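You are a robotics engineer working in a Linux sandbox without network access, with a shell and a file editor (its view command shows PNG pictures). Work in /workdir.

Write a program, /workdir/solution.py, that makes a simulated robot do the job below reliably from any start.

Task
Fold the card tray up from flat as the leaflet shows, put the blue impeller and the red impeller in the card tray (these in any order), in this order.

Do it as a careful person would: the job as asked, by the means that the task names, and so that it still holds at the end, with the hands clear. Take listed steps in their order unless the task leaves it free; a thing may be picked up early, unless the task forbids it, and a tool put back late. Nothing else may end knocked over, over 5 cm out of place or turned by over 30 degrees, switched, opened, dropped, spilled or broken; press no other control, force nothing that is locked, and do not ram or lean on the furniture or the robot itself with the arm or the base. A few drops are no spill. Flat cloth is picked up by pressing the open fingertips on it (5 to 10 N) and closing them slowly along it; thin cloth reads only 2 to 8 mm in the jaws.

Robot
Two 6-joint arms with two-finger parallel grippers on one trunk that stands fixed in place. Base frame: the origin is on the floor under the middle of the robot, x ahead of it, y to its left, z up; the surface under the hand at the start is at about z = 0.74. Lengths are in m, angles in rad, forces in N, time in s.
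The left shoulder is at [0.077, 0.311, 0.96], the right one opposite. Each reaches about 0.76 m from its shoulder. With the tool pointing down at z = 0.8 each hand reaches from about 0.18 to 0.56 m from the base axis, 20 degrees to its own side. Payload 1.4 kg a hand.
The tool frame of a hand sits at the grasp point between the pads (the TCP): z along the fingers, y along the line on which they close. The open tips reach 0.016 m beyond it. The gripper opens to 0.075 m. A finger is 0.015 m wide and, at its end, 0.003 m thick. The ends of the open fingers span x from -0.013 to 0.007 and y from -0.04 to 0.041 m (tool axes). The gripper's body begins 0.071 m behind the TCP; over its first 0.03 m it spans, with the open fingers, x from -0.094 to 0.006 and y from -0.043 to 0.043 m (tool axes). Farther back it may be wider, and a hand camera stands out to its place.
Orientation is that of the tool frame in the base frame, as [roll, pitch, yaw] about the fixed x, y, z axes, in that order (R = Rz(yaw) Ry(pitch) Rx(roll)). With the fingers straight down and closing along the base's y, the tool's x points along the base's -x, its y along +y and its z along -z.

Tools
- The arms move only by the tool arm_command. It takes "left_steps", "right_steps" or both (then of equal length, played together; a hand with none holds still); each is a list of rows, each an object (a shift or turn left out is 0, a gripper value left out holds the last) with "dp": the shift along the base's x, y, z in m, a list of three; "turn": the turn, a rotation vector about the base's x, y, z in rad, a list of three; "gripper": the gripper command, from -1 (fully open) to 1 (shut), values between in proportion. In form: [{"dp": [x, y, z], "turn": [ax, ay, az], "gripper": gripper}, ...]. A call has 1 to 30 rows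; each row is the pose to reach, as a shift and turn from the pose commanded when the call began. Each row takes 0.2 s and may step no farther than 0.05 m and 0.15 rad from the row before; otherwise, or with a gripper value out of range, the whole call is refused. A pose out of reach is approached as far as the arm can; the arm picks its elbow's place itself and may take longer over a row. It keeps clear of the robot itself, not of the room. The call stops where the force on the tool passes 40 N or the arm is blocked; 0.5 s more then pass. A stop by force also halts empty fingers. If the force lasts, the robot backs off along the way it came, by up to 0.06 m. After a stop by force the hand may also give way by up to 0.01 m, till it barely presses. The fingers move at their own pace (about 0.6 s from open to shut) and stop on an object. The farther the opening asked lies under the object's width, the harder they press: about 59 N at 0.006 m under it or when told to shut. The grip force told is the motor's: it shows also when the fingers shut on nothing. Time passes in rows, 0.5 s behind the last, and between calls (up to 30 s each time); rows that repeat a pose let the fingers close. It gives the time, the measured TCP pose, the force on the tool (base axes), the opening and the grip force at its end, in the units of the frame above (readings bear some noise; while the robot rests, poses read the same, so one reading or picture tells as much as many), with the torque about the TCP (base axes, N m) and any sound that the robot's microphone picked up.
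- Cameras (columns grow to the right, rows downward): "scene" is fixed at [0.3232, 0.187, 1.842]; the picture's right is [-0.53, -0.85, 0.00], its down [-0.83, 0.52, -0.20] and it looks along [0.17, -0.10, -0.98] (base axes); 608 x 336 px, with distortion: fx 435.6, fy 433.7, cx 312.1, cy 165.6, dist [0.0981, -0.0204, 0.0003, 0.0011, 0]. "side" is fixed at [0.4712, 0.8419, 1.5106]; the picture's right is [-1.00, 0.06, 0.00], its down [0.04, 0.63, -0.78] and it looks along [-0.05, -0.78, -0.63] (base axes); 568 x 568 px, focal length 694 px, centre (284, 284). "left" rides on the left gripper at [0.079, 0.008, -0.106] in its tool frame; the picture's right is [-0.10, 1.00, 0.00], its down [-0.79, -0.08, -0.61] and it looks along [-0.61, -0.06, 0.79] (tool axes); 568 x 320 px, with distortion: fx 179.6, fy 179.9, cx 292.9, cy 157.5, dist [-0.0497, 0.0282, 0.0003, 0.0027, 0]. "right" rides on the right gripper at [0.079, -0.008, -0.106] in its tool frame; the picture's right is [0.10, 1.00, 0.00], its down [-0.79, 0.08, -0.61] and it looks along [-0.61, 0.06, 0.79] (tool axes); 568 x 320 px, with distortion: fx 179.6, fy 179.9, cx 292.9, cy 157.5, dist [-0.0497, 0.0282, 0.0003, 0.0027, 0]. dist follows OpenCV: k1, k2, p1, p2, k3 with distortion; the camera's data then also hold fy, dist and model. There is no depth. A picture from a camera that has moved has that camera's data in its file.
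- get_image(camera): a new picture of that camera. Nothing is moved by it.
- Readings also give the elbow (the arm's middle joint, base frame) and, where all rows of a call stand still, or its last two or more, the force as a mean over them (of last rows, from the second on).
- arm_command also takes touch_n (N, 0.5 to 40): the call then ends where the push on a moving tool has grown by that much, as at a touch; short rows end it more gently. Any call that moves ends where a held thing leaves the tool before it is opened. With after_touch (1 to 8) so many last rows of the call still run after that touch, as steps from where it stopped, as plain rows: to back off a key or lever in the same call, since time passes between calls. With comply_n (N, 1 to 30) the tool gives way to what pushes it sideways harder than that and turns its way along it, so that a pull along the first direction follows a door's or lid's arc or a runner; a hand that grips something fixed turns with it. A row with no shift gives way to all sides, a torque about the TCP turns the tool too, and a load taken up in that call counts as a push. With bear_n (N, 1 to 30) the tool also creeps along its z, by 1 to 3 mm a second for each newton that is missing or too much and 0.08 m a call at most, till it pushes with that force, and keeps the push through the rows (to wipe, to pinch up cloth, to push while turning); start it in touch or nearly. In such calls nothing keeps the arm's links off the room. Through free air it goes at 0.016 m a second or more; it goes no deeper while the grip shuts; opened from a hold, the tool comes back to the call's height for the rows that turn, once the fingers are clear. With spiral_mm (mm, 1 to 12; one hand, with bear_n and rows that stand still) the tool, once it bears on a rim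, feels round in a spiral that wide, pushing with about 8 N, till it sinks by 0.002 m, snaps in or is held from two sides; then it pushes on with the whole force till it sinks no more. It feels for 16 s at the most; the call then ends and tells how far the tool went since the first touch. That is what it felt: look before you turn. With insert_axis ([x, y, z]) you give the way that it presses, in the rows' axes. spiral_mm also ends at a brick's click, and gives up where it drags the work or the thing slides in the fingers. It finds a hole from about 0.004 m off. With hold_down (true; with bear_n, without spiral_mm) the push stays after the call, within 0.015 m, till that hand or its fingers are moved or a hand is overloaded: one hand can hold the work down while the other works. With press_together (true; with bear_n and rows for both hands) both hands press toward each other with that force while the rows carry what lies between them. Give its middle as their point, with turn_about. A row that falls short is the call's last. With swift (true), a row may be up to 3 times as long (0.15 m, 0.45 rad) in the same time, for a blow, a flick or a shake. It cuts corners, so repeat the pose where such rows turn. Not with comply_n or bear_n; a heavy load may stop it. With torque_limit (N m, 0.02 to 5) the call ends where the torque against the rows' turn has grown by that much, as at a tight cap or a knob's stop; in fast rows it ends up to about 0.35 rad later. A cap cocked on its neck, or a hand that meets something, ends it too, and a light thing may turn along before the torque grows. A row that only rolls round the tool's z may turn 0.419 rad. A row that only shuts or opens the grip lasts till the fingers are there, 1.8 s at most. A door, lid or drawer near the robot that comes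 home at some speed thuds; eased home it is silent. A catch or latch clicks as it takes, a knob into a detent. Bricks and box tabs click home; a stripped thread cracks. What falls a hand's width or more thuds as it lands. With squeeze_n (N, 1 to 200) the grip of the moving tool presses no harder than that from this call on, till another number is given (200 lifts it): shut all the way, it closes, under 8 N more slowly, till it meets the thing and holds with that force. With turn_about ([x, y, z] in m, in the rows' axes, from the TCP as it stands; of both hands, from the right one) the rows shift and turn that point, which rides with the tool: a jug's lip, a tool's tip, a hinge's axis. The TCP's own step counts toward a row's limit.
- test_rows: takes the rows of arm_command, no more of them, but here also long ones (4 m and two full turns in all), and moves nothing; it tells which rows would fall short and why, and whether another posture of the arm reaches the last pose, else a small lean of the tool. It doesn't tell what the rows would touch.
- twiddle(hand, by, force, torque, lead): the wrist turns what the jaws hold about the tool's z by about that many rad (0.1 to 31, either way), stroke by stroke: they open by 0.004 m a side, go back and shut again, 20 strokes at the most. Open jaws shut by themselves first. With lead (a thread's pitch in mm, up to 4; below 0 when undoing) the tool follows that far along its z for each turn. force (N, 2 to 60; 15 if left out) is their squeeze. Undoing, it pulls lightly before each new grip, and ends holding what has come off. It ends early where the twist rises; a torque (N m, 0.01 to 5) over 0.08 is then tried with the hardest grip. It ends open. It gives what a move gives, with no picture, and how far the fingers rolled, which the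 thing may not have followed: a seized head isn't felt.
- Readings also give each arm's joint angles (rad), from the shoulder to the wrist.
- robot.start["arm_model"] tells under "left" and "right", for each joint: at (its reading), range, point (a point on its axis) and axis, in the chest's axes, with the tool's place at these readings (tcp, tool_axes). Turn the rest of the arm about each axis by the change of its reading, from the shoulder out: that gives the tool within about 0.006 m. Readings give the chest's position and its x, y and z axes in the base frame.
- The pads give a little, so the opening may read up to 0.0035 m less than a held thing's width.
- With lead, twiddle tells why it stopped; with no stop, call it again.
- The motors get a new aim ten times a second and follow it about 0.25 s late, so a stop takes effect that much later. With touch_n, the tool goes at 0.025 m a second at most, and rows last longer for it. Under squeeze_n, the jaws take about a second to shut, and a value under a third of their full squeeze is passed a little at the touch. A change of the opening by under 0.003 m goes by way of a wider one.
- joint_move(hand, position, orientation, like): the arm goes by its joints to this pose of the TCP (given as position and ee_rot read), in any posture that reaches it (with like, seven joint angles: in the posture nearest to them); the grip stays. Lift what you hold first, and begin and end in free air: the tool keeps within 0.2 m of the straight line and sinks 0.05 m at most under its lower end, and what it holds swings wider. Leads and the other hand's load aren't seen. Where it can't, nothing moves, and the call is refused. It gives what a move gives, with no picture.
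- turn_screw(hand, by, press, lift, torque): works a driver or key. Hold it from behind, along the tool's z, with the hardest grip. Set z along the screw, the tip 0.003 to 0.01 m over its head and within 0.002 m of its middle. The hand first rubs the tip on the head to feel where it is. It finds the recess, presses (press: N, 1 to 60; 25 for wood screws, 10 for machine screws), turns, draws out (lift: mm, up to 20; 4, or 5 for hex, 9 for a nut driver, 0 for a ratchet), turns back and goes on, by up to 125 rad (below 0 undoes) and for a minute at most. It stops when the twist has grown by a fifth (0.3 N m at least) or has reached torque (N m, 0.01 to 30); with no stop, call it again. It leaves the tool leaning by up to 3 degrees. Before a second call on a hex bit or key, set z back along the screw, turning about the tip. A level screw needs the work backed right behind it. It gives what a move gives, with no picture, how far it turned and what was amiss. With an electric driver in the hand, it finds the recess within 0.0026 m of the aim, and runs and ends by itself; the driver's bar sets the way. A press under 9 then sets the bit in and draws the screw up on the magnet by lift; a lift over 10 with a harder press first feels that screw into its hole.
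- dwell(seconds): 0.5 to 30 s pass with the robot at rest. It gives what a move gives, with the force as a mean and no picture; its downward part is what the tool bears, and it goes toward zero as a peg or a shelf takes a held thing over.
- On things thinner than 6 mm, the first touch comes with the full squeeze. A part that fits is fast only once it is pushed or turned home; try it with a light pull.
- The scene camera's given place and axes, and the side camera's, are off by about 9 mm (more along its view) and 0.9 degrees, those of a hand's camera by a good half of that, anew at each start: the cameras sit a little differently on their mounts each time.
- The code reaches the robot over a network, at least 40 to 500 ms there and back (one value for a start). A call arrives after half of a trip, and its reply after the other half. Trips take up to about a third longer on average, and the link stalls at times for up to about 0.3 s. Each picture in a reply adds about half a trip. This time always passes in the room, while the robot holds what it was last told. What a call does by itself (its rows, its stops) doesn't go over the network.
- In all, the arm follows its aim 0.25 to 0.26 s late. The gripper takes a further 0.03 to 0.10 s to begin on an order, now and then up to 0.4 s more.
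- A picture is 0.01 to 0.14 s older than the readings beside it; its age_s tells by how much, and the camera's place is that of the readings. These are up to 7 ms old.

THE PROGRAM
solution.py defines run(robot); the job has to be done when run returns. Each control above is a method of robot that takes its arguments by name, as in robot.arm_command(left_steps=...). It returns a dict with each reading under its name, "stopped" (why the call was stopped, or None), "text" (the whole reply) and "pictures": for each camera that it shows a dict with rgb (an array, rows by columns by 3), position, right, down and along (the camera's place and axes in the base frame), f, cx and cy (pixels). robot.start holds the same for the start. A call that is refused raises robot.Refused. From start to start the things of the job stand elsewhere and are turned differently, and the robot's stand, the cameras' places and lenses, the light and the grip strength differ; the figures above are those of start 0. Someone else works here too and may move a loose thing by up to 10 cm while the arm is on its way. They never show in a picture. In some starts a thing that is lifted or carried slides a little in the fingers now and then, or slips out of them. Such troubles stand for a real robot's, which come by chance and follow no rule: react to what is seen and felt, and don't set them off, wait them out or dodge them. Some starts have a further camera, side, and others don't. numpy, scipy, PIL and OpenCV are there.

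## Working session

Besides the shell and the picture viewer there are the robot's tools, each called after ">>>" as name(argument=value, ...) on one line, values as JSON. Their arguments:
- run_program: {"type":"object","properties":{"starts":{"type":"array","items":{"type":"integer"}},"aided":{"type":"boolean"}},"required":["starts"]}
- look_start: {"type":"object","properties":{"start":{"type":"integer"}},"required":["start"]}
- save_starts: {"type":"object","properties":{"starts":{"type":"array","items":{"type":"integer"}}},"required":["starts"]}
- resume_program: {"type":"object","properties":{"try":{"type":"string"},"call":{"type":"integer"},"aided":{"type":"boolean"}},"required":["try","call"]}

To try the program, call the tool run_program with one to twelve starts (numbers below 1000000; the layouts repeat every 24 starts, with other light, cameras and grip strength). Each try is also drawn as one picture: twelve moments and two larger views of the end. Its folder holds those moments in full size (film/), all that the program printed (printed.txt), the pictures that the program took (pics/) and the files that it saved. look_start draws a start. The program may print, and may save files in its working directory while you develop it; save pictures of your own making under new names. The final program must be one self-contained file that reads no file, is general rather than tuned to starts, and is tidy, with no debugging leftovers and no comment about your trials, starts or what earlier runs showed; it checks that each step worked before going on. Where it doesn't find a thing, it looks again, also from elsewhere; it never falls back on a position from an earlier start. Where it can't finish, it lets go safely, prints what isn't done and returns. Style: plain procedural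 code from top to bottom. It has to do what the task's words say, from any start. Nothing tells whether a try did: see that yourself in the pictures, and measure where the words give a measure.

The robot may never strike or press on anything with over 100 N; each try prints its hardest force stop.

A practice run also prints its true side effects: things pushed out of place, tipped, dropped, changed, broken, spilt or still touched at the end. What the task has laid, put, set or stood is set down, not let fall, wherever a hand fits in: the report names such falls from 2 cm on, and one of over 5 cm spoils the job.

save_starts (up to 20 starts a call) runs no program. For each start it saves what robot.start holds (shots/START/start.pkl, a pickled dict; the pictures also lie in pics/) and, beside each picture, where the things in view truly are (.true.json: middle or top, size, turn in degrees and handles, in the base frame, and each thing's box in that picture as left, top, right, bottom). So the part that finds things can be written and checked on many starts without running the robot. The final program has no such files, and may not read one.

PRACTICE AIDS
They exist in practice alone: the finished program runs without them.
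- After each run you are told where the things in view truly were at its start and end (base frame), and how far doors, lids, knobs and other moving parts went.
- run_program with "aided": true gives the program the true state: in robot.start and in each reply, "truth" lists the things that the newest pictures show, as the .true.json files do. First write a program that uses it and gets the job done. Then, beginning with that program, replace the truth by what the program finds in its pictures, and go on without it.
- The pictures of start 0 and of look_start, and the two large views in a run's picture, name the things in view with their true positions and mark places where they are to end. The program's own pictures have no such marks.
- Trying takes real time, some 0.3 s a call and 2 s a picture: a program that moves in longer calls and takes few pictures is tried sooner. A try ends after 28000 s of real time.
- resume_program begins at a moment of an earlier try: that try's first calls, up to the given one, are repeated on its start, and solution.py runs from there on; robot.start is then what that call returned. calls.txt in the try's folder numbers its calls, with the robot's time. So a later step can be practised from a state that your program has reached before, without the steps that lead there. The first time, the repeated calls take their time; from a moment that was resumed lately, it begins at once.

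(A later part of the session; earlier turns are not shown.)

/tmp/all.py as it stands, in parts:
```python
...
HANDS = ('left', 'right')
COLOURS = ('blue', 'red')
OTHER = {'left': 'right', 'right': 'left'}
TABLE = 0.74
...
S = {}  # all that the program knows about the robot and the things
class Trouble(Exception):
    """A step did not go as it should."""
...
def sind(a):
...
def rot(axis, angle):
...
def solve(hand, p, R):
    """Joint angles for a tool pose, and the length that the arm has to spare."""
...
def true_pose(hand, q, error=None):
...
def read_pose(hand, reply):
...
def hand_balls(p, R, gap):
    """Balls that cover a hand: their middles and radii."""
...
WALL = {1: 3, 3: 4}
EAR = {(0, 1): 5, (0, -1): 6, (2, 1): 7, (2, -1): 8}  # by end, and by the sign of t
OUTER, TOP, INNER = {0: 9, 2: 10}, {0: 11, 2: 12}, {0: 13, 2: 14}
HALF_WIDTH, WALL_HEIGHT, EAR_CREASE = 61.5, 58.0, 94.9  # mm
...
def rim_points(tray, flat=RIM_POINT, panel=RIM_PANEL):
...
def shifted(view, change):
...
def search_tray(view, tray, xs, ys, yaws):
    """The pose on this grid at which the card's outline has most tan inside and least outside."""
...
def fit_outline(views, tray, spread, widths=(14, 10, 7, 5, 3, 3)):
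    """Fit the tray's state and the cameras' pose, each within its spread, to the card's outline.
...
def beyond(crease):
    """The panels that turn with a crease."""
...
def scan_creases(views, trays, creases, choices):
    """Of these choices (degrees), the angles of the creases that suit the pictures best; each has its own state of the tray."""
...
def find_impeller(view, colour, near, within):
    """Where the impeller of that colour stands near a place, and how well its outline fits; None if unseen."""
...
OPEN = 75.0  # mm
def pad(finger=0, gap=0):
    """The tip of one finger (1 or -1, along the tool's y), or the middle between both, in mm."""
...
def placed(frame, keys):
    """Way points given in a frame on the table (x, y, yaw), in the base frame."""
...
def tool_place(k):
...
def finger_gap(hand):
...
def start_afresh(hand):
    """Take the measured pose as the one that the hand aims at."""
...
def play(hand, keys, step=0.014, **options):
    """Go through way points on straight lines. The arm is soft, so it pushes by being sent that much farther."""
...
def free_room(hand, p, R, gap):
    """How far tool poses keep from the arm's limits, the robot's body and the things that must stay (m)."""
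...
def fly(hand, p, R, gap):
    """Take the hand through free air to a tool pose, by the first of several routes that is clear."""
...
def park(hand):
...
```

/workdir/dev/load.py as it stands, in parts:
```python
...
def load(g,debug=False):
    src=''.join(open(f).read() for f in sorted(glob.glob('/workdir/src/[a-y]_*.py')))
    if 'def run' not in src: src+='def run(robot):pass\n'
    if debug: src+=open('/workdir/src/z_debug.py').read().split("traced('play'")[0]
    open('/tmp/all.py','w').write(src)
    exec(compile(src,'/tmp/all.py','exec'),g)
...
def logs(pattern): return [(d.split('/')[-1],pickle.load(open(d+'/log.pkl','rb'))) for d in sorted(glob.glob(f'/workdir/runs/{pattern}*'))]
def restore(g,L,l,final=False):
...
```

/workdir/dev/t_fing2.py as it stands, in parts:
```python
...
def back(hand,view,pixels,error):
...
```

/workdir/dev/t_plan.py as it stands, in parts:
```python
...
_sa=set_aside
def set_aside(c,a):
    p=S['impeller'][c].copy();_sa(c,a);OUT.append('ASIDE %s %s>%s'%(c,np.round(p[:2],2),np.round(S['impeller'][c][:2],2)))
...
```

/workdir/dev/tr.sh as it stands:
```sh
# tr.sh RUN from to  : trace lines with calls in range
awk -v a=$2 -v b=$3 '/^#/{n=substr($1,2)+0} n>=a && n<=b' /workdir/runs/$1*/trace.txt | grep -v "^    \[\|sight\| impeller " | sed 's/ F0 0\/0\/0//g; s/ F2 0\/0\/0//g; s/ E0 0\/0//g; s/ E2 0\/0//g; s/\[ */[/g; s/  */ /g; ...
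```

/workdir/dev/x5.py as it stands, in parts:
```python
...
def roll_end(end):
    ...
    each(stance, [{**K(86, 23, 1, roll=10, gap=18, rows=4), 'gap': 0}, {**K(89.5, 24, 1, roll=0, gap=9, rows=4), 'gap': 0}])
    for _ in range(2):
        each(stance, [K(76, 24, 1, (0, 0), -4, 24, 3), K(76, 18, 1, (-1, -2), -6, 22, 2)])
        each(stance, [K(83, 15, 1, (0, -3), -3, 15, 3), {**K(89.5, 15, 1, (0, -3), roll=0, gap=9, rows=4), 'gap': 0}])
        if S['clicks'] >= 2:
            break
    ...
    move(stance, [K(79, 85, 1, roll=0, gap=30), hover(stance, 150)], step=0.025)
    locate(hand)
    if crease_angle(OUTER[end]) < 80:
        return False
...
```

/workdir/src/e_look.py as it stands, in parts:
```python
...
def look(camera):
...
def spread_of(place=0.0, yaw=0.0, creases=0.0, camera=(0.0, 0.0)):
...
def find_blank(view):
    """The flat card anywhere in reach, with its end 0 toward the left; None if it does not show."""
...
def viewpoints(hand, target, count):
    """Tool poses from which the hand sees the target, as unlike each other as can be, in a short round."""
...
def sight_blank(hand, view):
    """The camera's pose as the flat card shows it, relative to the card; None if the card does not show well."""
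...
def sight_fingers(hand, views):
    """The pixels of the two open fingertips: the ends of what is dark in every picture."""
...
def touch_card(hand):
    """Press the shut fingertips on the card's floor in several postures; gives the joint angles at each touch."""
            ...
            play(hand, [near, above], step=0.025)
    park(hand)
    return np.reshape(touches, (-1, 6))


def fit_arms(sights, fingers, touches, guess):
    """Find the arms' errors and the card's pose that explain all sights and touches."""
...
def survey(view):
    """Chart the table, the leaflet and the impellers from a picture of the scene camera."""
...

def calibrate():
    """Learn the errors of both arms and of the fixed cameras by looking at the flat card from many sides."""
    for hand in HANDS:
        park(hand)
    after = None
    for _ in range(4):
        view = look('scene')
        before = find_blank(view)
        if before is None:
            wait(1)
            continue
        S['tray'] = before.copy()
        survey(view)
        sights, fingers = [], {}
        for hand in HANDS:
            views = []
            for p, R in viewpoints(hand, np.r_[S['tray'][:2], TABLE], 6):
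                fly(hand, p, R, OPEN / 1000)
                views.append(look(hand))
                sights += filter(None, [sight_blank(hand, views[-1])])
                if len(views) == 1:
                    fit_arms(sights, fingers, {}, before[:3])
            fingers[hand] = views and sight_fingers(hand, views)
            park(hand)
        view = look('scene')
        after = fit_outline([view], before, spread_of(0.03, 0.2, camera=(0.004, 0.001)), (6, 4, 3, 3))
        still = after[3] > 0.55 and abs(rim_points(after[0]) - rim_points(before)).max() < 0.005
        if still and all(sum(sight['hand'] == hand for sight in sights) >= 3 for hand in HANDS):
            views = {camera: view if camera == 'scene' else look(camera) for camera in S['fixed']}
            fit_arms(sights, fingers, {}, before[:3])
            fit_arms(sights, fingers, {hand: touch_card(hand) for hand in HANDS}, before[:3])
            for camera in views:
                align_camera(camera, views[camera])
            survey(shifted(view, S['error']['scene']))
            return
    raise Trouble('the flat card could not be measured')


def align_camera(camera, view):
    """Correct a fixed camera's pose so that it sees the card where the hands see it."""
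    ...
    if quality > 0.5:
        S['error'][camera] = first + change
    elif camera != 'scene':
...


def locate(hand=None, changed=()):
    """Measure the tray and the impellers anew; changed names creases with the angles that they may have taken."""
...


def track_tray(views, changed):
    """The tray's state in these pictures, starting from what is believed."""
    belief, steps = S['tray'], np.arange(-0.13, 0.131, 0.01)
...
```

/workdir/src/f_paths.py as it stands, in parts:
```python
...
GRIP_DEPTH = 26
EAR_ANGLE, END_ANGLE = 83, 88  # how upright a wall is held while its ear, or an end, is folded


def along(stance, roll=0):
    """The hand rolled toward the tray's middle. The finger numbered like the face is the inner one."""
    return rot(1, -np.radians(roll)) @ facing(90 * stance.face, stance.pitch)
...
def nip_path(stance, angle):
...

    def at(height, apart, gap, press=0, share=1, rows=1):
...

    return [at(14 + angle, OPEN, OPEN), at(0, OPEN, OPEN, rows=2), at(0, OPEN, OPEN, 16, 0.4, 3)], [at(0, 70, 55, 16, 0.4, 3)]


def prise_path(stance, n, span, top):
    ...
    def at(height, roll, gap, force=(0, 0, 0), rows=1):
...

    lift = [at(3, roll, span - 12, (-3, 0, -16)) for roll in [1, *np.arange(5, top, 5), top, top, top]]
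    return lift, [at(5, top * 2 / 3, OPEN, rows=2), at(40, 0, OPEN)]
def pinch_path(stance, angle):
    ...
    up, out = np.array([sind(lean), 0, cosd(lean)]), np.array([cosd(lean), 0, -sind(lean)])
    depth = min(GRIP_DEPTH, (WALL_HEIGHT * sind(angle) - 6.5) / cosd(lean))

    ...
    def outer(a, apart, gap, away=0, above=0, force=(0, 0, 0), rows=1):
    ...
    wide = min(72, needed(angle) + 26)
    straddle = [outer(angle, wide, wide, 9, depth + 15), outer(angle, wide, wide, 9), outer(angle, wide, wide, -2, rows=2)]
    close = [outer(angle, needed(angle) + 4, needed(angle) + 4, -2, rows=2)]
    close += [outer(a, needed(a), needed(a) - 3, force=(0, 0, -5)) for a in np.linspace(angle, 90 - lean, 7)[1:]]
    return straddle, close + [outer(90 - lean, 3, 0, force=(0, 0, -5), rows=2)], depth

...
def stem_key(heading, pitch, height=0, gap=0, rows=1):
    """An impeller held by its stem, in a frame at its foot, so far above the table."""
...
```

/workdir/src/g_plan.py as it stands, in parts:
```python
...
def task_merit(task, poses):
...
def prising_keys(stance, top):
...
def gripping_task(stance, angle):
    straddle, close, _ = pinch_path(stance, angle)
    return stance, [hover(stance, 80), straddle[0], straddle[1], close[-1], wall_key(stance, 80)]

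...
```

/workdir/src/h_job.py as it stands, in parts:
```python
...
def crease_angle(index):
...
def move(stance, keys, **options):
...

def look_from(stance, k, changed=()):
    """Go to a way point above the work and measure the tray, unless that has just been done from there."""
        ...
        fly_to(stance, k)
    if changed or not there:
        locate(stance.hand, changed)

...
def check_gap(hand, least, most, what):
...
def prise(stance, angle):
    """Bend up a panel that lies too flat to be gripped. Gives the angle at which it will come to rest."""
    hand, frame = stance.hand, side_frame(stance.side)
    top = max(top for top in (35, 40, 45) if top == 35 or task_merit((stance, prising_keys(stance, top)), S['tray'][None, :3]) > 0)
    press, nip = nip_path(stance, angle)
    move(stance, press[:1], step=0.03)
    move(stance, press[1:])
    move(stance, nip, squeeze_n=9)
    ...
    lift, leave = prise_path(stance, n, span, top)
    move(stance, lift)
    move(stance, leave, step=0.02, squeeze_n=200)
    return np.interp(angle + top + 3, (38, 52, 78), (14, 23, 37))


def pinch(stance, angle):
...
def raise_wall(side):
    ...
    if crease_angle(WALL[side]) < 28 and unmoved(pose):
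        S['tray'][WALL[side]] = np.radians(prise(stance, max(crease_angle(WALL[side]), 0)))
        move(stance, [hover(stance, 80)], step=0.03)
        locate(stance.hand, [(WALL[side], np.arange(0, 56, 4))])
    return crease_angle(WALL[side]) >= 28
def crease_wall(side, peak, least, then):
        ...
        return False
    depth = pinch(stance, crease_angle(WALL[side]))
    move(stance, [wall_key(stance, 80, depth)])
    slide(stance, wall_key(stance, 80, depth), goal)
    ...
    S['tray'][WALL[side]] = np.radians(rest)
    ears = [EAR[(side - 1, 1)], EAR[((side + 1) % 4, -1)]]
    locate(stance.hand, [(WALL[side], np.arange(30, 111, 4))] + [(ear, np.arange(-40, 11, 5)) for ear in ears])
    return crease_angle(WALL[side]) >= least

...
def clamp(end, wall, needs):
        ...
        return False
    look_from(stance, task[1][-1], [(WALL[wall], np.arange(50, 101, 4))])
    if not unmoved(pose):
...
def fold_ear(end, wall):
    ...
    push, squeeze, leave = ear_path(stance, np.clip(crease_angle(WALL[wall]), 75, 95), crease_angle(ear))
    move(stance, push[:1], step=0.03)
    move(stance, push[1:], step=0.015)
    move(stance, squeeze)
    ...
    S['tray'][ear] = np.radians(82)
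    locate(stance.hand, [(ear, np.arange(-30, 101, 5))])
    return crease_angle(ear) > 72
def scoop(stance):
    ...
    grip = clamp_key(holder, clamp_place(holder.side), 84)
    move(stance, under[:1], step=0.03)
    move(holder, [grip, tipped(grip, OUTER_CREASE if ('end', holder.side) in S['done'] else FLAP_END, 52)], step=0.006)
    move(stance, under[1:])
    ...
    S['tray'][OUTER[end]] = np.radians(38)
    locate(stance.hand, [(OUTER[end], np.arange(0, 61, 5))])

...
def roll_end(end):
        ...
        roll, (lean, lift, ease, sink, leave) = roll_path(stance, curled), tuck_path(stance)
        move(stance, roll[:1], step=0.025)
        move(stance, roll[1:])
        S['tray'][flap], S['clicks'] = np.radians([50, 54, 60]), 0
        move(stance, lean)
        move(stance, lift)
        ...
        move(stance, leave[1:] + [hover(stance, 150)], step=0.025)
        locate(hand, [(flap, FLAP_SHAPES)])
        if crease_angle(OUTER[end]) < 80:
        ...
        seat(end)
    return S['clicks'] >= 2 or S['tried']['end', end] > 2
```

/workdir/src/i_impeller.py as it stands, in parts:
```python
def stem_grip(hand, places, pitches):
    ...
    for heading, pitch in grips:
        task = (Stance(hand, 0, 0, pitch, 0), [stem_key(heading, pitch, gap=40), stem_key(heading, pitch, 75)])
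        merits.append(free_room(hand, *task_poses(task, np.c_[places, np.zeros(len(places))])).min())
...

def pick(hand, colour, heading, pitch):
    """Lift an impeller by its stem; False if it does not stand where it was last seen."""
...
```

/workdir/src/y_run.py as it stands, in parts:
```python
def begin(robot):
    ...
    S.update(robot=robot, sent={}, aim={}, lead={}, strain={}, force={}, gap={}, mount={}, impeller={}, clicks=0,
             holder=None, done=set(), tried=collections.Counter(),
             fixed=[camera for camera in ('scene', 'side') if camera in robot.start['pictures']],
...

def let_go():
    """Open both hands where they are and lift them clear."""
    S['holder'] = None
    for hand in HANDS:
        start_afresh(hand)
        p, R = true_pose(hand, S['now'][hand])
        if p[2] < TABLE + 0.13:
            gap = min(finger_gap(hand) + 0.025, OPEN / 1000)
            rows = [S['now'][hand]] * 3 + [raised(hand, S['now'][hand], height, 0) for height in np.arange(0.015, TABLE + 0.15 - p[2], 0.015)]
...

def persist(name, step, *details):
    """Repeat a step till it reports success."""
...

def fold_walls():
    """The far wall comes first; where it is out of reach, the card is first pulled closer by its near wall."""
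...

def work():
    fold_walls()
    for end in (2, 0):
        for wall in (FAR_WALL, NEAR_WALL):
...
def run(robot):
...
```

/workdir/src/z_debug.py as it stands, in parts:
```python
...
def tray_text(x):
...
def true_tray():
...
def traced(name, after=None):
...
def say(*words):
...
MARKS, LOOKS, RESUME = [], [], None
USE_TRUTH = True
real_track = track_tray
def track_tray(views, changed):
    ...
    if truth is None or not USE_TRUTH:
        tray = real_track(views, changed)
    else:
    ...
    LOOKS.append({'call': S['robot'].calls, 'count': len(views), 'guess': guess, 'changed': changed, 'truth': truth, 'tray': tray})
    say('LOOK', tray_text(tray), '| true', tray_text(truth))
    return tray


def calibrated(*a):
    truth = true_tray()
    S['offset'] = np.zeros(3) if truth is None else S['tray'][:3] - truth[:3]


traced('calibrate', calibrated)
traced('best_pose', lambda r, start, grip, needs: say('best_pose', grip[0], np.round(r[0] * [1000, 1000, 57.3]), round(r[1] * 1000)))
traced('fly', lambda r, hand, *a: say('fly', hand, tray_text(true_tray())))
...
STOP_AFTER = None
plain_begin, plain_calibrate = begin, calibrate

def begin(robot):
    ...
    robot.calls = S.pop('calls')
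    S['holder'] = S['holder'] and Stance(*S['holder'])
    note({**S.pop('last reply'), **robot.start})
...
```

View /workdir/v/a.png

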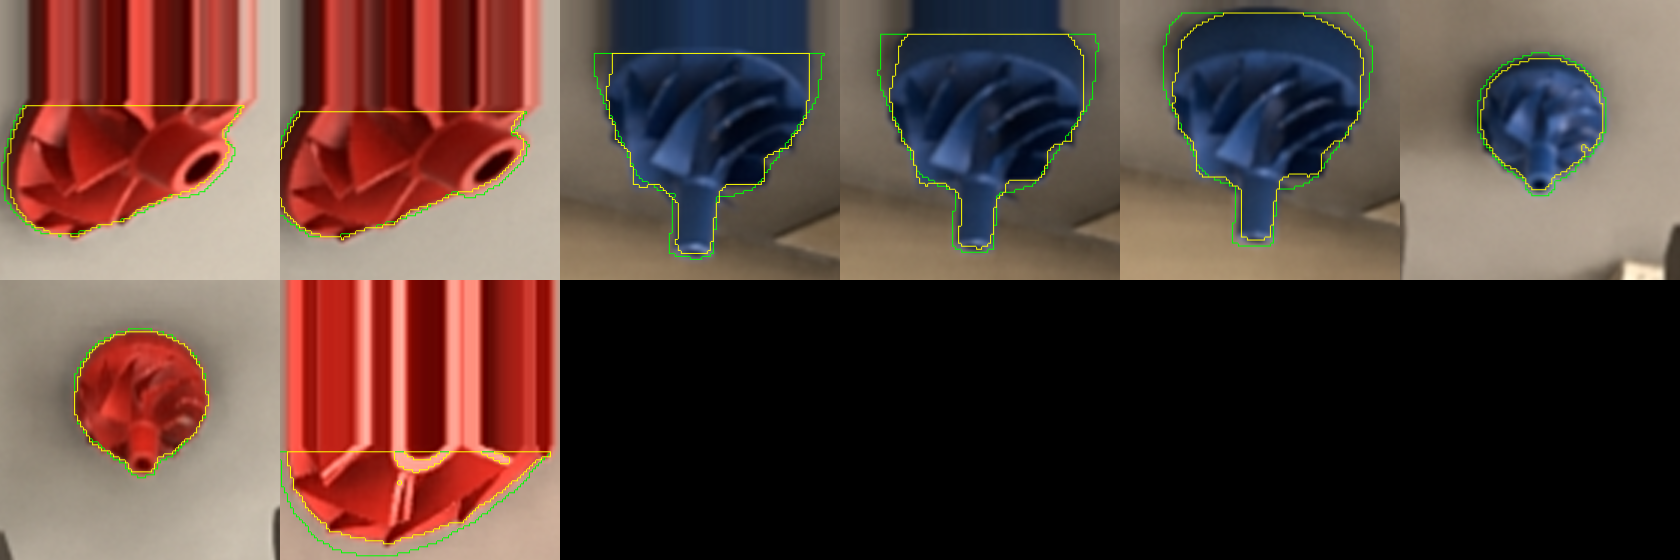

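```bash
cd /workdir; bash dev/tr.sh 042_start10 89 97 230 | sed 's/| true.*//'; echo; bash dev/tr.sh 042_start10 123 131 200| sed 's/| true.*//'; echo;  bash dev/tr.sh 042_start10 162 171 200| sed 's/| true.*//'; echo; bash dev/tr.sh 042_start16 75 79 200| sed 's/| true.*//'; bash dev/tr.sh 042_start16 130 136 200| sed 's/| true.*//'
```

```text
#89 t168 fly left @385,49,86.8 W 36/0
#92 t168 LOOK @390,37,84.9 W 36/0 
#93 t170 l [0 133 69] err [-1 -1 3] F [0 -1 -2] gap 46.0/0 @385,49,86.8 W 36/0
#94 t172 l [0 107 35] err [0 1 -2] F [0 0 1] gap 46.0/0 @385,49,86.8 W 36/0
#95 t174 l [0 85 55] err [-1 3 -1] F [0 0 -5] gap 6.6/6 @388,48,87.7 W 58/0
#95 t174 TROUBLE the left hand does not hold the wall ['crease_wall', 'pinch', 'check_gap']
#97 t181 fly left @400,47,87.0 W ?/? E0 0/? E2 ?/? F2 ?/?/0

#123 t217 LOOK @409,32,69.6 W 42/1 
#124 t219 r [0 -125 15] err [0 -1 -1] F [0 0 0] gap 74.6/0 @405,47,71.6 W 42/1 F0 0/0/?
#125 t221 r [0 -80 2] err [-1 -1 0] F [0 0 -16] gap 74.4/0 @405,47,71.6 W 42/1 F0 0/0/?
#126 t222 r [0 -83 2] err [-1 -1 0] F [0 0 -16] gap 65.2/6 @407,47,71.7 W 42/1 F0 0/0/?
 ** ['stopped in row 12 (right hand): the arm was blocked (hand on something outside); the commanded pose is now the measured one']
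#127 t226 TROUBLE stopped in row 12 (right hand): the arm was blocked (hand on something outside); the commanded pose is now the measured one ['raise_wall', 'prise', 'move', 'outer', 'play', 'send']
#130 t234 fly right @405,48,71.0 W ?/? E0 0/? E2 ?/? F0 ?/?/? F2 ?/?/0

#162 t285 LOOK @408,33,69.2 W 42/36 
#162 t285 ==== -> True
#162 t285 ==== STEP ('wall', 3)
#162 t285 best_pose Stance(hand='right', side=3, face=1, pitch=27, t=-45) [408. 33. 69.] 19
#162 t285 best_pose Stance(hand='right', side=3, face=1, pitch=27, t=-45) [408. 33. 69.] 20
#163 t288 fly right @405,48,71.3 W 42/36 F0 0/0/?
#166 t288 LOOK @410,32,69.1 W 42/36 
#167 t291 r [-45 -132 70] err [-2 0 -2] F [0 0 0] gap 46.0/0 @405,48,71.3 W 42/36 F0 0/0/?
 ** ['stopped in row 5 (right hand): the force on the tool passed its limit at 40 N (the readings are from after the stop); the commanded pose is now the measured one']
#168 t292 TROUBLE stopped in row 5 (right hand): the force on the tool passed its limit at 40 N (the readings are from after the stop); the commanded pose is now the measured one ['crease_wall', 'pinc
#171 t300 fly right @405,48,71.0 W ?/? E0 0/? E2 ?/? F0 ?/?/? F2 ?/?/0

#75 t138 LOOK @444,13,91.0 W 23/0 
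#75 t138 ==== -> False
#75 t138 ==== STEP ('up', 1)
#76 t140 l [0 124 37] err [3 0 0] F [-1 0 -1] gap 74.8/0 @446,14,90.3 W 23/0
 ** ['stopped in row 5 (left hand): the force on the tool passed its limit at 40 N (the readings are from after the stop); the commanded pose is now the measured one']
#77 t141 TROUBLE stopped in row 5 (left hand): the force on the tool passed its limit at 40 N (the readings are from after the stop); the commanded pose is now the measured one ['raise_wall', 'prise',
#130 t208 LOOK @413,30,111.2 W 39/20 
#130 t208 ==== -> False
#130 t208 ==== STEP ('up', 3)
#131 t210 l [0 -126 33] err [1 -4 -4] F [0 0 -1] gap 74.8/0 @416,28,110.8 W 39/20
#132 t211 l [0 -81 2] err [2 -3 1] F [0 0 -16] gap 74.2/0 @416,28,110.8 W 39/20
#133 t213 l [0 -84 2] err [3 -1 2] F [-1 0 -17] gap 58.3/8 @422,29,111.2 W 39/20
 ** ['stopped in row 12 (left hand): the arm was blocked; the commanded pose is now the measured one']
#134 t216 TROUBLE stopped in row 12 (left hand): the arm was blocked; the commanded pose is now the measured one ['raise_wall', 'prise', 'move', 'outer', 'play', 'send']
```

```bash
cd /workdir/dev; cat > t_stop.py <<'E'
from load import *
load(globals(),True)
name,L=logs(sys.argv[1])[0]
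for c in sys.argv[2:]:
    l=[x for x in L['log'] if x['call']==int(c)][0];p=[x for x in L['log'] if x['call']<int(c) and x['name']!='get_image'][-1]
    hand='left' if 'left_steps' in l['kw'] else 'right';r=l['reply'];restore(globals(),L,l)
    print(c,r['stopped'] and r['stopped'][:70],r[hand+'_ft_force'],r[hand+'_wrist_torque'],'gap',r[hand+'_finger_gap'],'dt %.1f'%(r['clock']-p['reply']['clock']),'rows',len(l['kw'][hand+'_steps']))
    print('  q',np.array(S['now'][hand]),'spare %.0f'%(solve(hand,*read_pose(hand,r))[1]*1000),'herr',S['height error'][hand])
    P,R=true_pose(hand,S['now'][hand]);g=r[hand+'_finger_gap']*1000;back=rot(2,-S['tray'][2]);o=np.r_[S['tray'][:2],TABLE]
    print('  tips',[np.round(back@(P+R@pad(f,g)/1000-o)*1000) for f in(1,-1)])
    m,rad=hand_balls(P,R,np.array(g/1000));print('  balls',np.c_[(m-o)@back.T*1000,rad*1000].round().astype(int)[2:].tolist())
    print('  dz',[round(s['dp'][2]*1000) for s in l['kw'][hand+'_steps']])
E
python3 t_stop.py 042_start10 127 168; python3 t_stop.py 042_start16 77 134;  python3 t_stop.py 040_start10 93; grep -h "hardest\|force stop" ../runs/04[02]*/printed.txt | head
```

```text
127 stopped in row 12 (right hand): the arm was blocked (hand on something [0.9, 0.5, 0.4] [0.01, -0.06, -0.02] gap 0.0544 dt 3.6 rows 12
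  q [ 0.877  0.818  1.818 -0.263 -0.475  0.713] spare 152 herr -0.0025572937829596992
  tips [array([  0., -58.,   7.]), array([  1., -96.,  46.])]
  balls [[1, -19, 38, 22], [2, -65, 85, 22], [41, 35, 87, 14], [43, -15, 138, 14], [-33, 14, 67, 14], [-32, -37, 118, 14], [-122, -17, 89, 20], [-9, 23, 127, 42], [-31, 63, 167, 45]]
  dz [2, 8, 9, 9, 8, 7, 5, 3, -1, -8, -8, -8]
168 stopped in row 5 (right hand): the force on the tool passed its limit  [-0.8, -0.7, 1.2] [-0.02, -0.04, 0.04] gap 0.0458 dt 1.5 rows 5
  q [0.421 1.078 1.086 0.853 0.616 0.669] spare 45 herr -0.002310656506968792
  tips [array([-48., -65.,  20.]), array([ -49., -107.,    3.])]
  balls [[-52, -78, 69, 22], [-52, -132, 47, 22], [-18, -100, 141, 14], [-18, -167, 114, 14], [-89, -86, 109, 14], [-90, -153, 82, 14], [-179, -114, 83, 20], [-70, -139, 142, 42], [-97, -159, 192, 45]]
  dz [-10, -21, -38, -29, -26]
77 stopped in row 5 (left hand): the force on the tool passed its limit a [0.1, 0.9, 0.9] [0.01, 0.08, 0.0] gap 0.0748 dt 1.5 rows 6
  q [-0.707  0.596  2.005  0.146 -0.342 -0.837] spare 188 herr 0.0009719341437418896
  tips [array([ 3., 51.,  9.]), array([  3., 125.,   6.])]
  balls [[7, 47, 59, 22], [7, 134, 55, 22], [-26, 58, 135, 14], [-26, 130, 131, 14], [45, 57, 99, 14], [45, 129, 95, 14], [134, 92, 82, 20], [26, 95, 148, 42], [53, 98, 201, 45]]
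  dz [-12, -25, -37, -54, -69, -82]
134 stopped in row 12 (left hand): the arm was blocked; the commanded pose [1.6, -0.1, 3.3] [-0.09, 0.23, 0.01] gap 0.0499 dt 3.5 rows 12
  q [-0.707  0.713  2.118 -0.572  0.322 -0.871] spare 211 herr -0.0013800617409014092
  tips [array([  1., -99.,  43.]), array([  0., -63.,   8.])]
  balls [[5, -68, 83, 22], [4, -24, 39, 22], [-28, -18, 141, 14], [-29, 33, 90, 14], [43, -43, 114, 14], [42, 8, 64, 14], [131, -27, 78, 20], [23, 18, 125, 42], [51, 56, 163, 45]]
  dz [2, 7, 7, 6, 5, 3, 0, -2, -10, -17, -17, -17]
93 stopped in row 5 (left hand): the force on the tool passed its limit a [0.1, -0.3, 1.4] [0.01, 0.07, -0.01] gap 0.0466 dt 1.7 rows 5
  q [-0.865  0.452  2.35  -0.057  0.083 -0.848] spare 261 herr 0.0
  tips [array([ 0., 69., 22.]), array([  0., 112.,   3.])]
  balls [[-7, 85, 69, 22], [-6, 138, 45, 22], [-55, 107, 134, 14], [-55, 172, 104, 14], [22, 98, 115, 14], [23, 163, 85, 14], [113, 132, 104, 20], [-7, 150, 142, 42], [8, 174, 195, 45]]
  dz [-14, -25, -37, -36, -34]
```

```bash
cd /workdir; cp -r src bak/src_047; python3 - <<'E'
def sub(f,*pairs):
    s=open('src/'+f).read()
    for a,b in zip(pairs[::2],pairs[1::2]):
        assert s.count(a)==1,(f,a,s.count(a))
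        s=s.replace(a,b)
    open('src/'+f,'w').write(s)
s=open('src/e_look.py').read()
i=s.index('def locate')
s=s[:i]+'''def track_tray(views):
    """The tray's state in these pictures, starting from what is believed, and the share of its outline that shows."""
    belief, steps = S['tray'], np.arange(-0.13, 0.131, 0.01)
    tray, _, _, quality = fit_outline(views, belief, spread_of(0.015, 0.06))
    for view in views:
        if quality < 0.7:
            found = search_tray(view, belief, belief[0] + steps, belief[1] + steps, belief[2] + np.radians(np.arange(-30, 31, 5)))
            found, _, _, better = fit_outline(views, found, spread_of(0.015, 0.06))
            if better > quality + 0.05:
                tray, quality = found, better
    trays = [fit_outline([view], tray, spread_of(0.003, 0.012), (5, 3, 3))[0] for view in views]
    for creases, choices in S['doubt']:
        tray[creases] = scan_creases(views, trays, creases, choices)
        for each in trays:
            each[creases] = tray[creases]
    tray, _, _, quality = fit_outline(views, tray, spread_of(0.005, 0.02, 0.04), (5, 3, 3))
    return tray, quality


def doubt(creases, choices):
    """Have the next look tell which of these angles (degrees) the creases have taken."""
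    S['doubt'].append((creases, choices))


def locate(hand=None):
    """Measure the tray and the impellers anew, with the fixed cameras and that hand's."""
    views = [look(camera) for camera in ([hand] if hand else []) + S['fixed']]
    tray, quality = track_tray(views)
    if quality < 0.35:
        raise Trouble('the tray is not to be seen')
    S['tray'], S['doubt'] = tray, []
    if hand:
        near, _, _, quality = fit_outline(views[:1], tray, spread_of(0.002, 0.012), (4, 3, 3))
        if quality > 0.4:
            S['tray'] = near
    for colour in COLOURS:
        found = find_impeller(views[1 if hand else 0], colour, S['impeller'].get(colour, S['tray']), 0.65)
        if found and found[1] > 0.6:
            S['impeller'][colour] = found[0]


'''
i,j=s.index('def calibrate'),s.index('def align_camera')
s=s[:i]+'''def calibrate():
    """Learn the errors of both arms and of the fixed cameras by looking at the flat card from many sides."""
    for hand in HANDS:
        park(hand)
    view = look('scene')
    before = find_blank(view)
    if before is None:
        before = find_blank(look(S['fixed'][-1]))
    if before is None:
        raise Trouble('the flat card is not to be seen')
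    S['tray'] = before.copy()
    survey(view)
    sights, fingers = [], {}
    for hand in HANDS:
        views = []
        for p, R in viewpoints(hand, np.r_[S['tray'][:2], TABLE], 6):
            fly(hand, p, R, OPEN / 1000)
            views.append(look(hand))
            sights += filter(None, [sight_blank(hand, views[-1])])
            if len(views) == 1:
                fit_arms(sights, fingers, {}, before[:3])
        fingers[hand] = views and sight_fingers(hand, views)
        park(hand)
    views = {camera: look(camera) for camera in S['fixed']}
    after, _, _, quality = fit_outline([views['scene']], before, spread_of(0.03, 0.2, camera=(0.004, 0.001)), (6, 4, 3, 3))
    still = quality > 0.55 and abs(rim_points(after) - rim_points(before)).max() < 0.005
    if not still or any(sum(sight['hand'] == hand for sight in sights) < 3 for hand in HANDS):
        return False
    fit_arms(sights, fingers, {}, before[:3])
    fit_arms(sights, fingers, {hand: touch_card(hand) for hand in HANDS}, before[:3])
    for camera in views:
        align_camera(camera, views[camera])
    survey(shifted(views['scene'], S['error']['scene']))
    locate()
    return True


'''+s[j:]
open('src/e_look.py','w').write(s)
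sub('f_paths.py',
"    return [at(14 + angle, OPEN, OPEN), at(0, OPEN, OPEN, rows=2), at(0, OPEN, OPEN, 16, 0.4, 3)], [at(0, 70, 55, 16, 0.4, 3)]",
"    press = [at(16 + angle, OPEN, OPEN), at(14, OPEN, OPEN), at(0, OPEN, OPEN, rows=3), at(0, OPEN, OPEN, 16, 0.4, 3)]\n    return press, [at(0, 70, 55, 16, 0.4, 3)]",
"*np.arange(5, top, 5), top, top, top]]","*np.arange(5, top, 5), top, top]]",
"(WALL_HEIGHT * sind(angle) - 6.5)","(WALL_HEIGHT * sind(angle) - 6 - 7 * sind(stance.pitch))",
"straddle = [outer(angle, wide, wide, 9, depth + 15), outer(angle, wide, wide, 9), outer(angle, wide, wide, -2, rows=2)]",
"straddle = [outer(angle, wide, wide, 9, depth + 15), outer(angle, wide, wide, 9, 10), outer(angle, wide, wide, 9, rows=3),\n                outer(angle, wide, wide, -2, rows=2)]",
"force=(0, 0, -5), rows=2)], depth","force=(0, 0, -5), rows=4)], depth",
"END_ANGLE = 83, 88  # how upright a wall is held while its ear, or an end, is folded\n",
"""END_ANGLE = 83, 88  # how upright a wall is held while its ear, or an end, is folded
HOME = (90, 80, 99)  # the three creases of an end flap that is rolled in
FLAP_SHAPES = [HOME] + [(outer, *curl) for outer in range(5, 90, 8) for curl in ((0, 0), (55, 0), (55, 40), (55, 65), (25, 70))]
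CARRY = 84  # how high an impeller is carried
""")
sub('g_plan.py',"straddle[0], straddle[1], close[-1]","straddle[0], straddle[2], close[-1]")
sub('h_job.py',
"def look_from(stance, k, changed=()):","def look_from(stance, k):",
"    if changed or not there:\n        locate(stance.hand, changed)","    if S['doubt'] or not there:\n        locate(stance.hand)",
"""    top = max(top for top in (35, 40, 45) if top == 35 or task_merit((stance, prising_keys(stance, top)), S['tray'][None, :3]) > 0)
""","""    top = max(top for top in (35, 40, 45) if top == 35 or task_merit((stance, prising_keys(stance, top)), S['tray'][None, :3]) > 0)
    if crease_angle(WALL[4 - stance.side]) > 55:
        top = 35
""",
"    move(stance, lift)\n    move(stance, leave, step=0.02, squeeze_n=200)",
"    try:\n        move(stance, lift)\n    except Trouble:\n        start_afresh(hand)\n    move(stance, leave, step=0.02, squeeze_n=200)",
"""        S['tray'][WALL[side]] = np.radians(prise(""","""        doubt(WALL[side], np.arange(0, 56, 4))
        S['tray'][WALL[side]] = np.radians(prise(""",
"locate(stance.hand, [(WALL[side], np.arange(0, 56, 4))])","locate(stance.hand)",
"""    depth = pinch(stance, crease_angle(WALL[side]))
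""","""    doubt(WALL[side], np.arange(10, 111, 4))
    depth = pinch(stance, crease_angle(WALL[side]))
""",
"""    ears = [EAR[(side - 1, 1)], EAR[((side + 1) % 4, -1)]]
    locate(stance.hand, [(WALL[side], np.arange(30, 111, 4))] + [(ear, np.arange(-40, 11, 5)) for ear in ears])
""","""    for ear in beyond(WALL[side])[1:]:
        doubt(ear, np.arange(-30, 11, 5))
    locate(stance.hand)
""",
"    look_from(stance, task[1][-1], [(WALL[wall], np.arange(50, 101, 4))])","    doubt(WALL[wall], np.arange(50, 101, 4))\n    look_from(stance, task[1][-1])",
"""    move(stance, push[:1], step=0.03)
    move(stance, push[1:], step=0.015)""","""    doubt(ear, np.arange(-30, 101, 5))
    move(stance, push[:1], step=0.03)
    move(stance, push[1:], step=0.015)""",
"locate(stance.hand, [(ear, np.arange(-30, 101, 5))])","locate(stance.hand)",
"""    move(stance, under[:1], step=0.03)
""","""    doubt(OUTER[end], np.arange(0, 61, 5))
    move(stance, under[:1], step=0.03)
""",
"locate(stance.hand, [(OUTER[end], np.arange(0, 61, 5))])","locate(stance.hand)",
"""        move(stance, roll[:1], step=0.025)
""","""        doubt(flap, FLAP_SHAPES)
        S['clicks'] = 0
        move(stance, roll[:1], step=0.025)
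""",
"        S['tray'][flap], S['clicks'] = np.radians([50, 54, 60]), 0\n","        S['tray'][flap] = np.radians(HOME)\n",
"locate(hand, [(flap, FLAP_SHAPES)])","locate(hand)",
"    return S['clicks'] >= 2 or S['tried']['end', end] > 2","    return S['clicks'] >= 2 or S['tried']['end', end] > 2\n\n\n")
s=open('src/i_impeller.py').read()
i,j=s.index('def pick'),s.index('def set_aside')
s=s[:i]+'''def holds_stem(hand):
    return 0.006 < finger_gap(hand) < 0.014


def pick(hand, colour, heading, pitch):
    """Lift an impeller by its stem; False if it does not stand where it was last seen."""
    park(OTHER[hand])
    place, ahead = S['impeller'][colour], rot(2, np.radians(heading))[:, 0]
    above = placed(np.r_[place[:2], 0], [stem_key(heading, min(pitch, 25), CARRY)])[0]
    backs = tool_place(above) - np.arange(0.025, 0.2, 0.01)[:, None] * ahead
    room = free_room(hand, backs, np.array([above['R']] * len(backs)), OPEN / 1000)
    fly(hand, backs[np.argmax(np.minimum(room, 0.005))], above['R'], OPEN / 1000)
    found = find_impeller(look(hand), colour, place, 0.15)
    if not found:
        del S['impeller'][colour]
        return False
    S['impeller'][colour] = found[0]
    if np.linalg.norm(found[0] - place) > 0.03:
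        return False
    play(hand, placed(np.r_[found[0][:2], 0], [stem_key(heading, pitch, 45, 44), stem_key(heading, pitch, 22, 44)]), step=0.025)
    for deeper in (0, 0.009, -0.008):
        frame = np.r_[(found[0] + deeper * ahead)[:2], 0]
        play(hand, placed(frame, [stem_key(heading, pitch, 0, 44, 4), stem_key(heading, pitch, 0, 24), stem_key(heading, pitch, rows=5)]))
        if finger_gap(hand) > 0.006:
            break
        play(hand, placed(frame, [stem_key(heading, pitch, 0, 44, 3), stem_key(heading, pitch, 10, 44)]))
    if holds_stem(hand):
        play(hand, placed(frame, [stem_key(heading, pitch, 10, rows=2), stem_key(heading, pitch, CARRY)]), step=0.02)
    check_gap(hand, 6, 14, f'the {colour} impeller')
    return True


def set_down(hand, colour, heading, pitch, place, height):
    frame = np.r_[place, 0]
    play(hand, placed(frame, [stem_key(heading, pitch, CARRY)]), step=0.03)
    check_gap(hand, 6, 14, f'the {colour} impeller')
    play(hand, placed(frame, [stem_key(heading, pitch, height + 14), stem_key(heading, pitch, height - 2, rows=4)]), step=0.02)
    play(hand, placed(frame, [stem_key(heading, pitch, height - 2, 32, 3), stem_key(heading, pitch, CARRY, 32)]), step=0.02)
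    S['impeller'][colour] = np.r_[place, TABLE]


'''+s[j:]
s=s.replace("stem_key(heading, pitch, 75)])","stem_key(heading, pitch, CARRY)])")
open('src/i_impeller.py','w').write(s)
s=open('src/y_run.py').read()
i,j=s.index('def persist'),s.index('def fold_walls')
s=s[:i]+'''def recover():
    """Get both hands out of the way and see how things stand."""
    let_go()
    for hand in HANDS:
        park(hand)
    if 'calibrated' in S['done']:
        locate()


def persist(name, step, *details):
    """Repeat a step till it reports success."""
    troubles, upset = 0, False
    while name not in S['done']:
        S['tried'][name] += 1
        if S['tried'][name] > 10 or troubles > 4:
            raise Trouble(f'{step.__name__} did not work')
        try:
            if upset:
                recover()
                upset = False
            if step(*details):
                S['done'].add(name)
        except Trouble as trouble:
            print(f'{step.__name__}: {trouble}')
            troubles, upset = troubles + 1, True


'''+s[j:]
s=s.replace("holder=None, done=set(),","holder=None, done=set(), doubt=[],").replace("        calibrate()\n        work()","        work()").replace("def work():\n","def work():\n    persist('calibrated', calibrate)\n")
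s=s.replace('''        let_go()
    for hand in HANDS:
        park(hand)

''','''        let_go()
    for hand in HANDS:
        try:
            park(hand)
        except Trouble as trouble:
            print(trouble)

''') if s.rstrip().endswith("park(hand)") else s
open('src/y_run.py','w').write(s)
sub('z_debug.py',
'''def track_tray(views, changed):
    guess, t0 = S['tray'].copy(), time.process_time()''','''def track_tray(views):
    guess, changed, quality = S['tray'].copy(), list(S['doubt']), 1''',
"tray = real_track(views, changed)","tray, quality = real_track(views)",
"    say('LOOK', tray_text(tray), '| true', tray_text(truth))\n    return tray",
"""    if truth is not None:
        S.setdefault('offset', tray[:3] - truth[:3])
        d = tray - truth - np.r_[S['offset'], np.zeros(12)]
        say('LOOK q%.2f' % quality, np.round(d[:3] * [1000, 1000, 57.3]).astype(int), {i: (int(np.degrees(tray[i])), int(np.degrees(truth[i]))) for i in range(3, 15) if abs(d[i]) > 0.12}, '| true', tray_text(truth))
    else:
        say('LOOK q%.2f' % quality, tray_text(tray))
    return tray, quality""",
'''def calibrated(*a):
    truth = true_tray()
    S['offset'] = np.zeros(3) if truth is None else S['tray'][:3] - truth[:3]


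traced('calibrate', calibrated)
''','',
"USE_TRUTH = True","USE_TRUTH = False",
'''def calibrate():
    if RESUME is None:
        plain_calibrate()


''','',
"plain_begin, plain_calibrate = begin, calibrate","plain_begin = begin",
"    S['holder'] = S['holder'] and","    S.setdefault('doubt', [])\n    S['done'].add('calibrated')\n    S['holder'] = S['holder'] and")
E
tail -22 src/y_run.py; cat dev/t_plan.py dev/plan_all.sh; cat dev/mock.py
```

```text
def work():
    persist('calibrated', calibrate)
    fold_walls()
    for end in (2, 0):
        for wall in (FAR_WALL, NEAR_WALL):
            persist(('ear', end, wall), fold_ear, end, wall)
    for end in (0, 2):
        persist(('end', end), roll_end, end)
    for colour in COLOURS:
        persist(colour, put_in, colour)


def run(robot):
    begin(robot)
    try:
        work()
    except Trouble as trouble:
        print('Not done:', trouble)
        let_go()
    for hand in HANDS:
        park(hand)
from load import *
import traceback,os
load(globals())
V='-v' in sys.argv
def locate(hand=None,changed=()): pass
def check_gap(*a): pass
def find_ok(view,colour,near,within): return (S['impeller'][colour],1)
def calibrate():
    for h in HANDS:park(h)
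    v=look('scene');import pickle
    for h in HANDS:S['now'][h]=solve(h,*read_pose(h,S['robot'].start))[0]
    v=look('scene');S['tray']=find_blank(v)
    tr={}
    for f in glob.glob(f'/workdir/shots/{n}/pics/*.true.json'):
        for x in json.load(open(f))['things']: tr[x['name']]=x
    S['error']['scene'][:2]=tr['card tray']['centre'][:2]-S['tray'][:2]
    v=look('scene');S['tray']=find_blank(v);survey(v);note(S['robot'].r)
    off=S['tray'][:2]-tr['card tray']['centre'][:2]
    for c in COLOURS:
        if c+' impeller' in tr:S['impeller'][c]=np.r_[tr[c+' impeller']['centre'][:2]+off,TABLE]
    # the arms hide parts of the table in start pictures: extend the hull
    real=S['inside']
    e=np.r_[-1,1]/2**.5 if fam[n] else np.r_[-1.,0]
    pts=MAP_POINTS[real>0][:,:2];lim=(pts@e).max()
    S['inside']=np.minimum(lim-MAP_POINTS[...,:2]@e,MAP_POINTS[...,:2]@(np.r_[1,1]/2**.5 if fam[n] else np.r_[0,1.])+(0.17 if fam[n] else 0.42))
    cl=np.zeros(real.shape,np.uint8)
    if 'new disc' in tr: cl|=np.linalg.norm(MAP_POINTS[...,:2]-tr['new disc']['centre'][:2],axis=-1)<0.03
    if 'scrap tray' in tr: cl|=np.linalg.norm(MAP_POINTS[...,:2]-tr['scrap tray']['centre'][:2],axis=-1)<0.08
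    S['clutter']=depth_in(1-cl) if cl.any() else np.ones(real.shape)
    globals()['find_impeller']=find_ok
fam={i:i not in(1,4,6,10,12,15,16) for i in range(24)}
real_find=find_impeller
_bp=best_pose
def best_pose(start,grip,needs):
    r=_bp(start,grip,needs);OUT.append('%s%d:%d,%d,%d/%d'%(grip[0].hand[0],grip[0].face,r[0][0]*1000,r[0][1]*1000,np.degrees(r[0][2]),r[1]*1000));return r
_sa=set_aside
def set_aside(c,a):
    p=S['impeller'][c].copy();_sa(c,a);OUT.append('ASIDE %s %s>%s'%(c,np.round(p[:2],2),np.round(S['impeller'][c][:2],2)))
_bt=best_task
def best_task(t,*a):
    r=_bt(t,*a)
    if r[1]<0.002:OUT.append('low%d:%d'%(r[0][0].side,r[1]*1000))
    return r
_mv=move
def move(stance,keys,**kw):
    _mv(stance,keys,**kw)
    if keys[-1]['gap']==0 and stance.side in(0,2):S['reply'][stance.hand+'_finger_gap']=S['robot'].r[stance.hand+'_finger_gap']=0.008 if stance.face else 0.002
    S['clicks']=2
def put_in(c,_p=put_in):
    try: return _p(c) or (c not in S['impeller'])
    finally:
        if c not in S['impeller']: S['impeller'][c]=np.r_[S['tray'][:2]+0.03*rot(2,S['tray'][2])[:2,0],TABLE]
for n in [int(a) for a in sys.argv[1:] if a!='-v']:
    find_impeller=real_find;OUT=[];m=Mock(n);t0=time.time()
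    try: run(m)
    except Exception: print(traceback.format_exc()[-300:]); break
    print(n,'t',round(m.r['clock']),'cpu %.0f'%(time.time()-t0),len(S['done']),' '.join(OUT),flush=True)
cd /workdir
(python3 dev/t_plan.py 0 1 2 3 4 5 6 7 8 9 10 11 > /tmp/p1.txt 2>&1 &  python3 dev/t_plan.py 12 13 14 15 16 17 18 19 20 21 22 23 > /tmp/p2.txt 2>&1; wait); cat /tmp/p1.txt /tmp/p2.txt | cut -c1-${1:-24} | head -40
"""kinematic mock: checks the code paths only"""
import pickle,sys,numpy as np
from scipy.spatial.transform import Rotation as Rot
class Refused(Exception):pass
class Mock:
    Refused=Refused
    def __init__(s,n):
        s.start=pickle.load(open(f'/workdir/shots/{n}/start.pkl','rb'));s.r={k:v for k,v in s.start.items() if k!='pictures'};s.r['text']='';s.rows=0
    def arm_command(s,**kw):
        for h in('left','right'):
            if h+'_steps' in kw:
                st=kw[h+'_steps'];assert 1<=len(st)<=30;a=np.zeros(3);b=Rot.identity()
                for x in st:
                    assert np.linalg.norm(np.array(x['dp'])-a)<=0.05 and (Rot.from_rotvec(x['turn'])*b.inv()).magnitude()<=0.15
                    a=np.array(x['dp']);b=Rot.from_rotvec(x['turn'])
                s.r[h+'_position']=list(np.array(s.r[h+'_position'])+a);s.r[h+'_ee_rot']=list((b*Rot.from_euler('xyz',s.r[h+'_ee_rot'])).as_euler('xyz'))
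                s.r[h+'_finger_gap']=(1-st[-1]['gripper'])*0.0375;s.r['clock']+=0.2*len(st)+0.8
        return dict(s.r)
    def joint_move(s,**kw): return dict(s.r)
    def dwell(s,seconds): s.r['clock']+=seconds+0.3;return dict(s.r)
    def get_image(s,camera): s.r['clock']+=0.4;return dict(s.r)|{'pictures':{camera:s.start['pictures'][camera]}}
```

```bash
cd /workdir; cat > dev/sub.py <<'E'
def sub(f,*pairs):
    s=open('/workdir/src/'+f).read()
    for a,b in zip(pairs[::2],pairs[1::2]):
        assert s.count(a)==1,(f,a,s.count(a))
        s=s.replace(a,b)
    open('/workdir/src/'+f,'w').write(s)
def between(f,a,b,new):
    s=open('/workdir/src/'+f).read();i=s.index(a);j=s.index(b,i) if b else len(s)
    open('/workdir/src/'+f,'w').write(s[:i]+new+s[j:])
E
cd dev; python3 - <<'E'
from sub import *
sub('e_look.py',"""    survey(shifted(views['scene'], S['error']['scene']))
    locate()
""","""    locate()
    survey(look('scene'))
""","S['error'][camera] = first + change","S['error'][camera] += first + change")
between('y_run.py','def run(robot)',None,'''def run(robot):
    begin(robot)
    try:
        work()
    except Trouble as trouble:
        print('Not done:', trouble)
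        let_go()
    for hand in HANDS:
        try:
            park(hand)
        except Trouble as trouble:
            print(trouble)
''')
s=open('t_plan.py').read()
s=s.replace("def locate(hand=None,changed=()): pass","def locate(hand=None): S['doubt']=[]").replace("    globals()['find_impeller']=find_ok\n","    globals()['find_impeller']=find_ok\n    return True\n").replace("def check_gap(*a): pass","def check_gap(*a): pass\ndef holds_stem(h): return True")
open('t_plan.py','w').write(s)
E
cd ..; bash dev/plan_all.sh 60
```

```text
0 t 433 cpu 8 14 low3:-25 l1:407,9,78/20 r-1:407,9,78/20 l1:
put_in: the right hand cannot reach there
put_in: the right hand cannot reach there
put_in: the right hand cannot reach there
put_in: the right hand cannot reach there
put_in: the right hand cannot reach there
Not done: put_in did not work
1 t 494 cpu 9 12 low3:1 low3:-105 low1:-34 low1:-34 low1:-34
2 t 451 cpu 6 13 ASIDE red [0.62 0.16]>[0.54 0.26] r1:469,17
3 t 420 cpu 6 13 r1:434,-6,45/20 r1:434,-6,45/20 l1:365,39,9
4 t 432 cpu 8 14 low3:-52 l1:445,0,76/20 r-1:445,0,76/20 l1:
5 t 416 cpu 5 13 r1:419,-32,29/20 r1:419,-32,29/20 l-1:440,1
6 t 438 cpu 7 14 low3:-30 ASIDE red [0.38 0.34]>[0.32 0.44] 
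7 t 451 cpu 6 13 r1:380,-160,48/17 r1:380,-160,48/20 l1:335,
8 t 421 cpu 6 13 r1:420,-154,23/20 r1:420,-154,23/20 l-1:410
fold_ear: the left hand cannot reach there
fold_ear: the left hand cannot reach there
fold_ear: the left hand cannot reach there
fold_ear: the left hand cannot reach there
fold_ear: the left hand cannot reach there
Not done: fold_ear did not work
9 t 360 cpu 7 6 low3:-9 ASIDE red [0.48 0.1 ]>[0.54 0.18] l-
10 t 428 cpu 7 14 low3:-41 l1:388,47,87/20 r-1:388,47,87/20 
11 t 424 cpu 6 13 r1:425,0,34/17 r1:425,0,34/20 l-1:395,99,2
12 t 425 cpu 8 14 low3:-9 low3:-104 low1:-4 low1:-4 low1:-4 
13 t 429 cpu 6 13 r1:445,-6,56/20 r1:445,-6,56/20 l1:380,0,1
14 t 452 cpu 6 13 r1:481,10,48/20 r1:481,10,48/20 l1:365,39,
15 t 431 cpu 8 14 low3:-69 low1:-2 low1:-2 low1:-2 l1:425,-6
16 t 449 cpu 7 14 low3:-100 low1:-21 low1:-21 low1:-21 l1:45
17 t 425 cpu 6 13 r1:410,-80,69/17 r1:410,-80,69/20 l1:365,-
18 t 422 cpu 8 14 low3:-67 l1:425,-40,76/16 r-1:470,-60,76/1
19 t 424 cpu 6 13 r1:410,-60,20/17 r1:410,-60,20/20 l-1:395,
20 t 420 cpu 6 13 r1:481,3,33/20 r1:481,3,33/20 l-1:440,139,
21 t 424 cpu 6 13 r1:495,22,32/20 r1:495,22,32/20 l-1:395,99
22 t 420 cpu 5 13 r1:469,-105,23/20 r1:469,-105,23/20 l-1:45
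23 t 466 cpu 5 13 r1:470,19,27/16 r1:470,19,27/20 l-1:440,13
```

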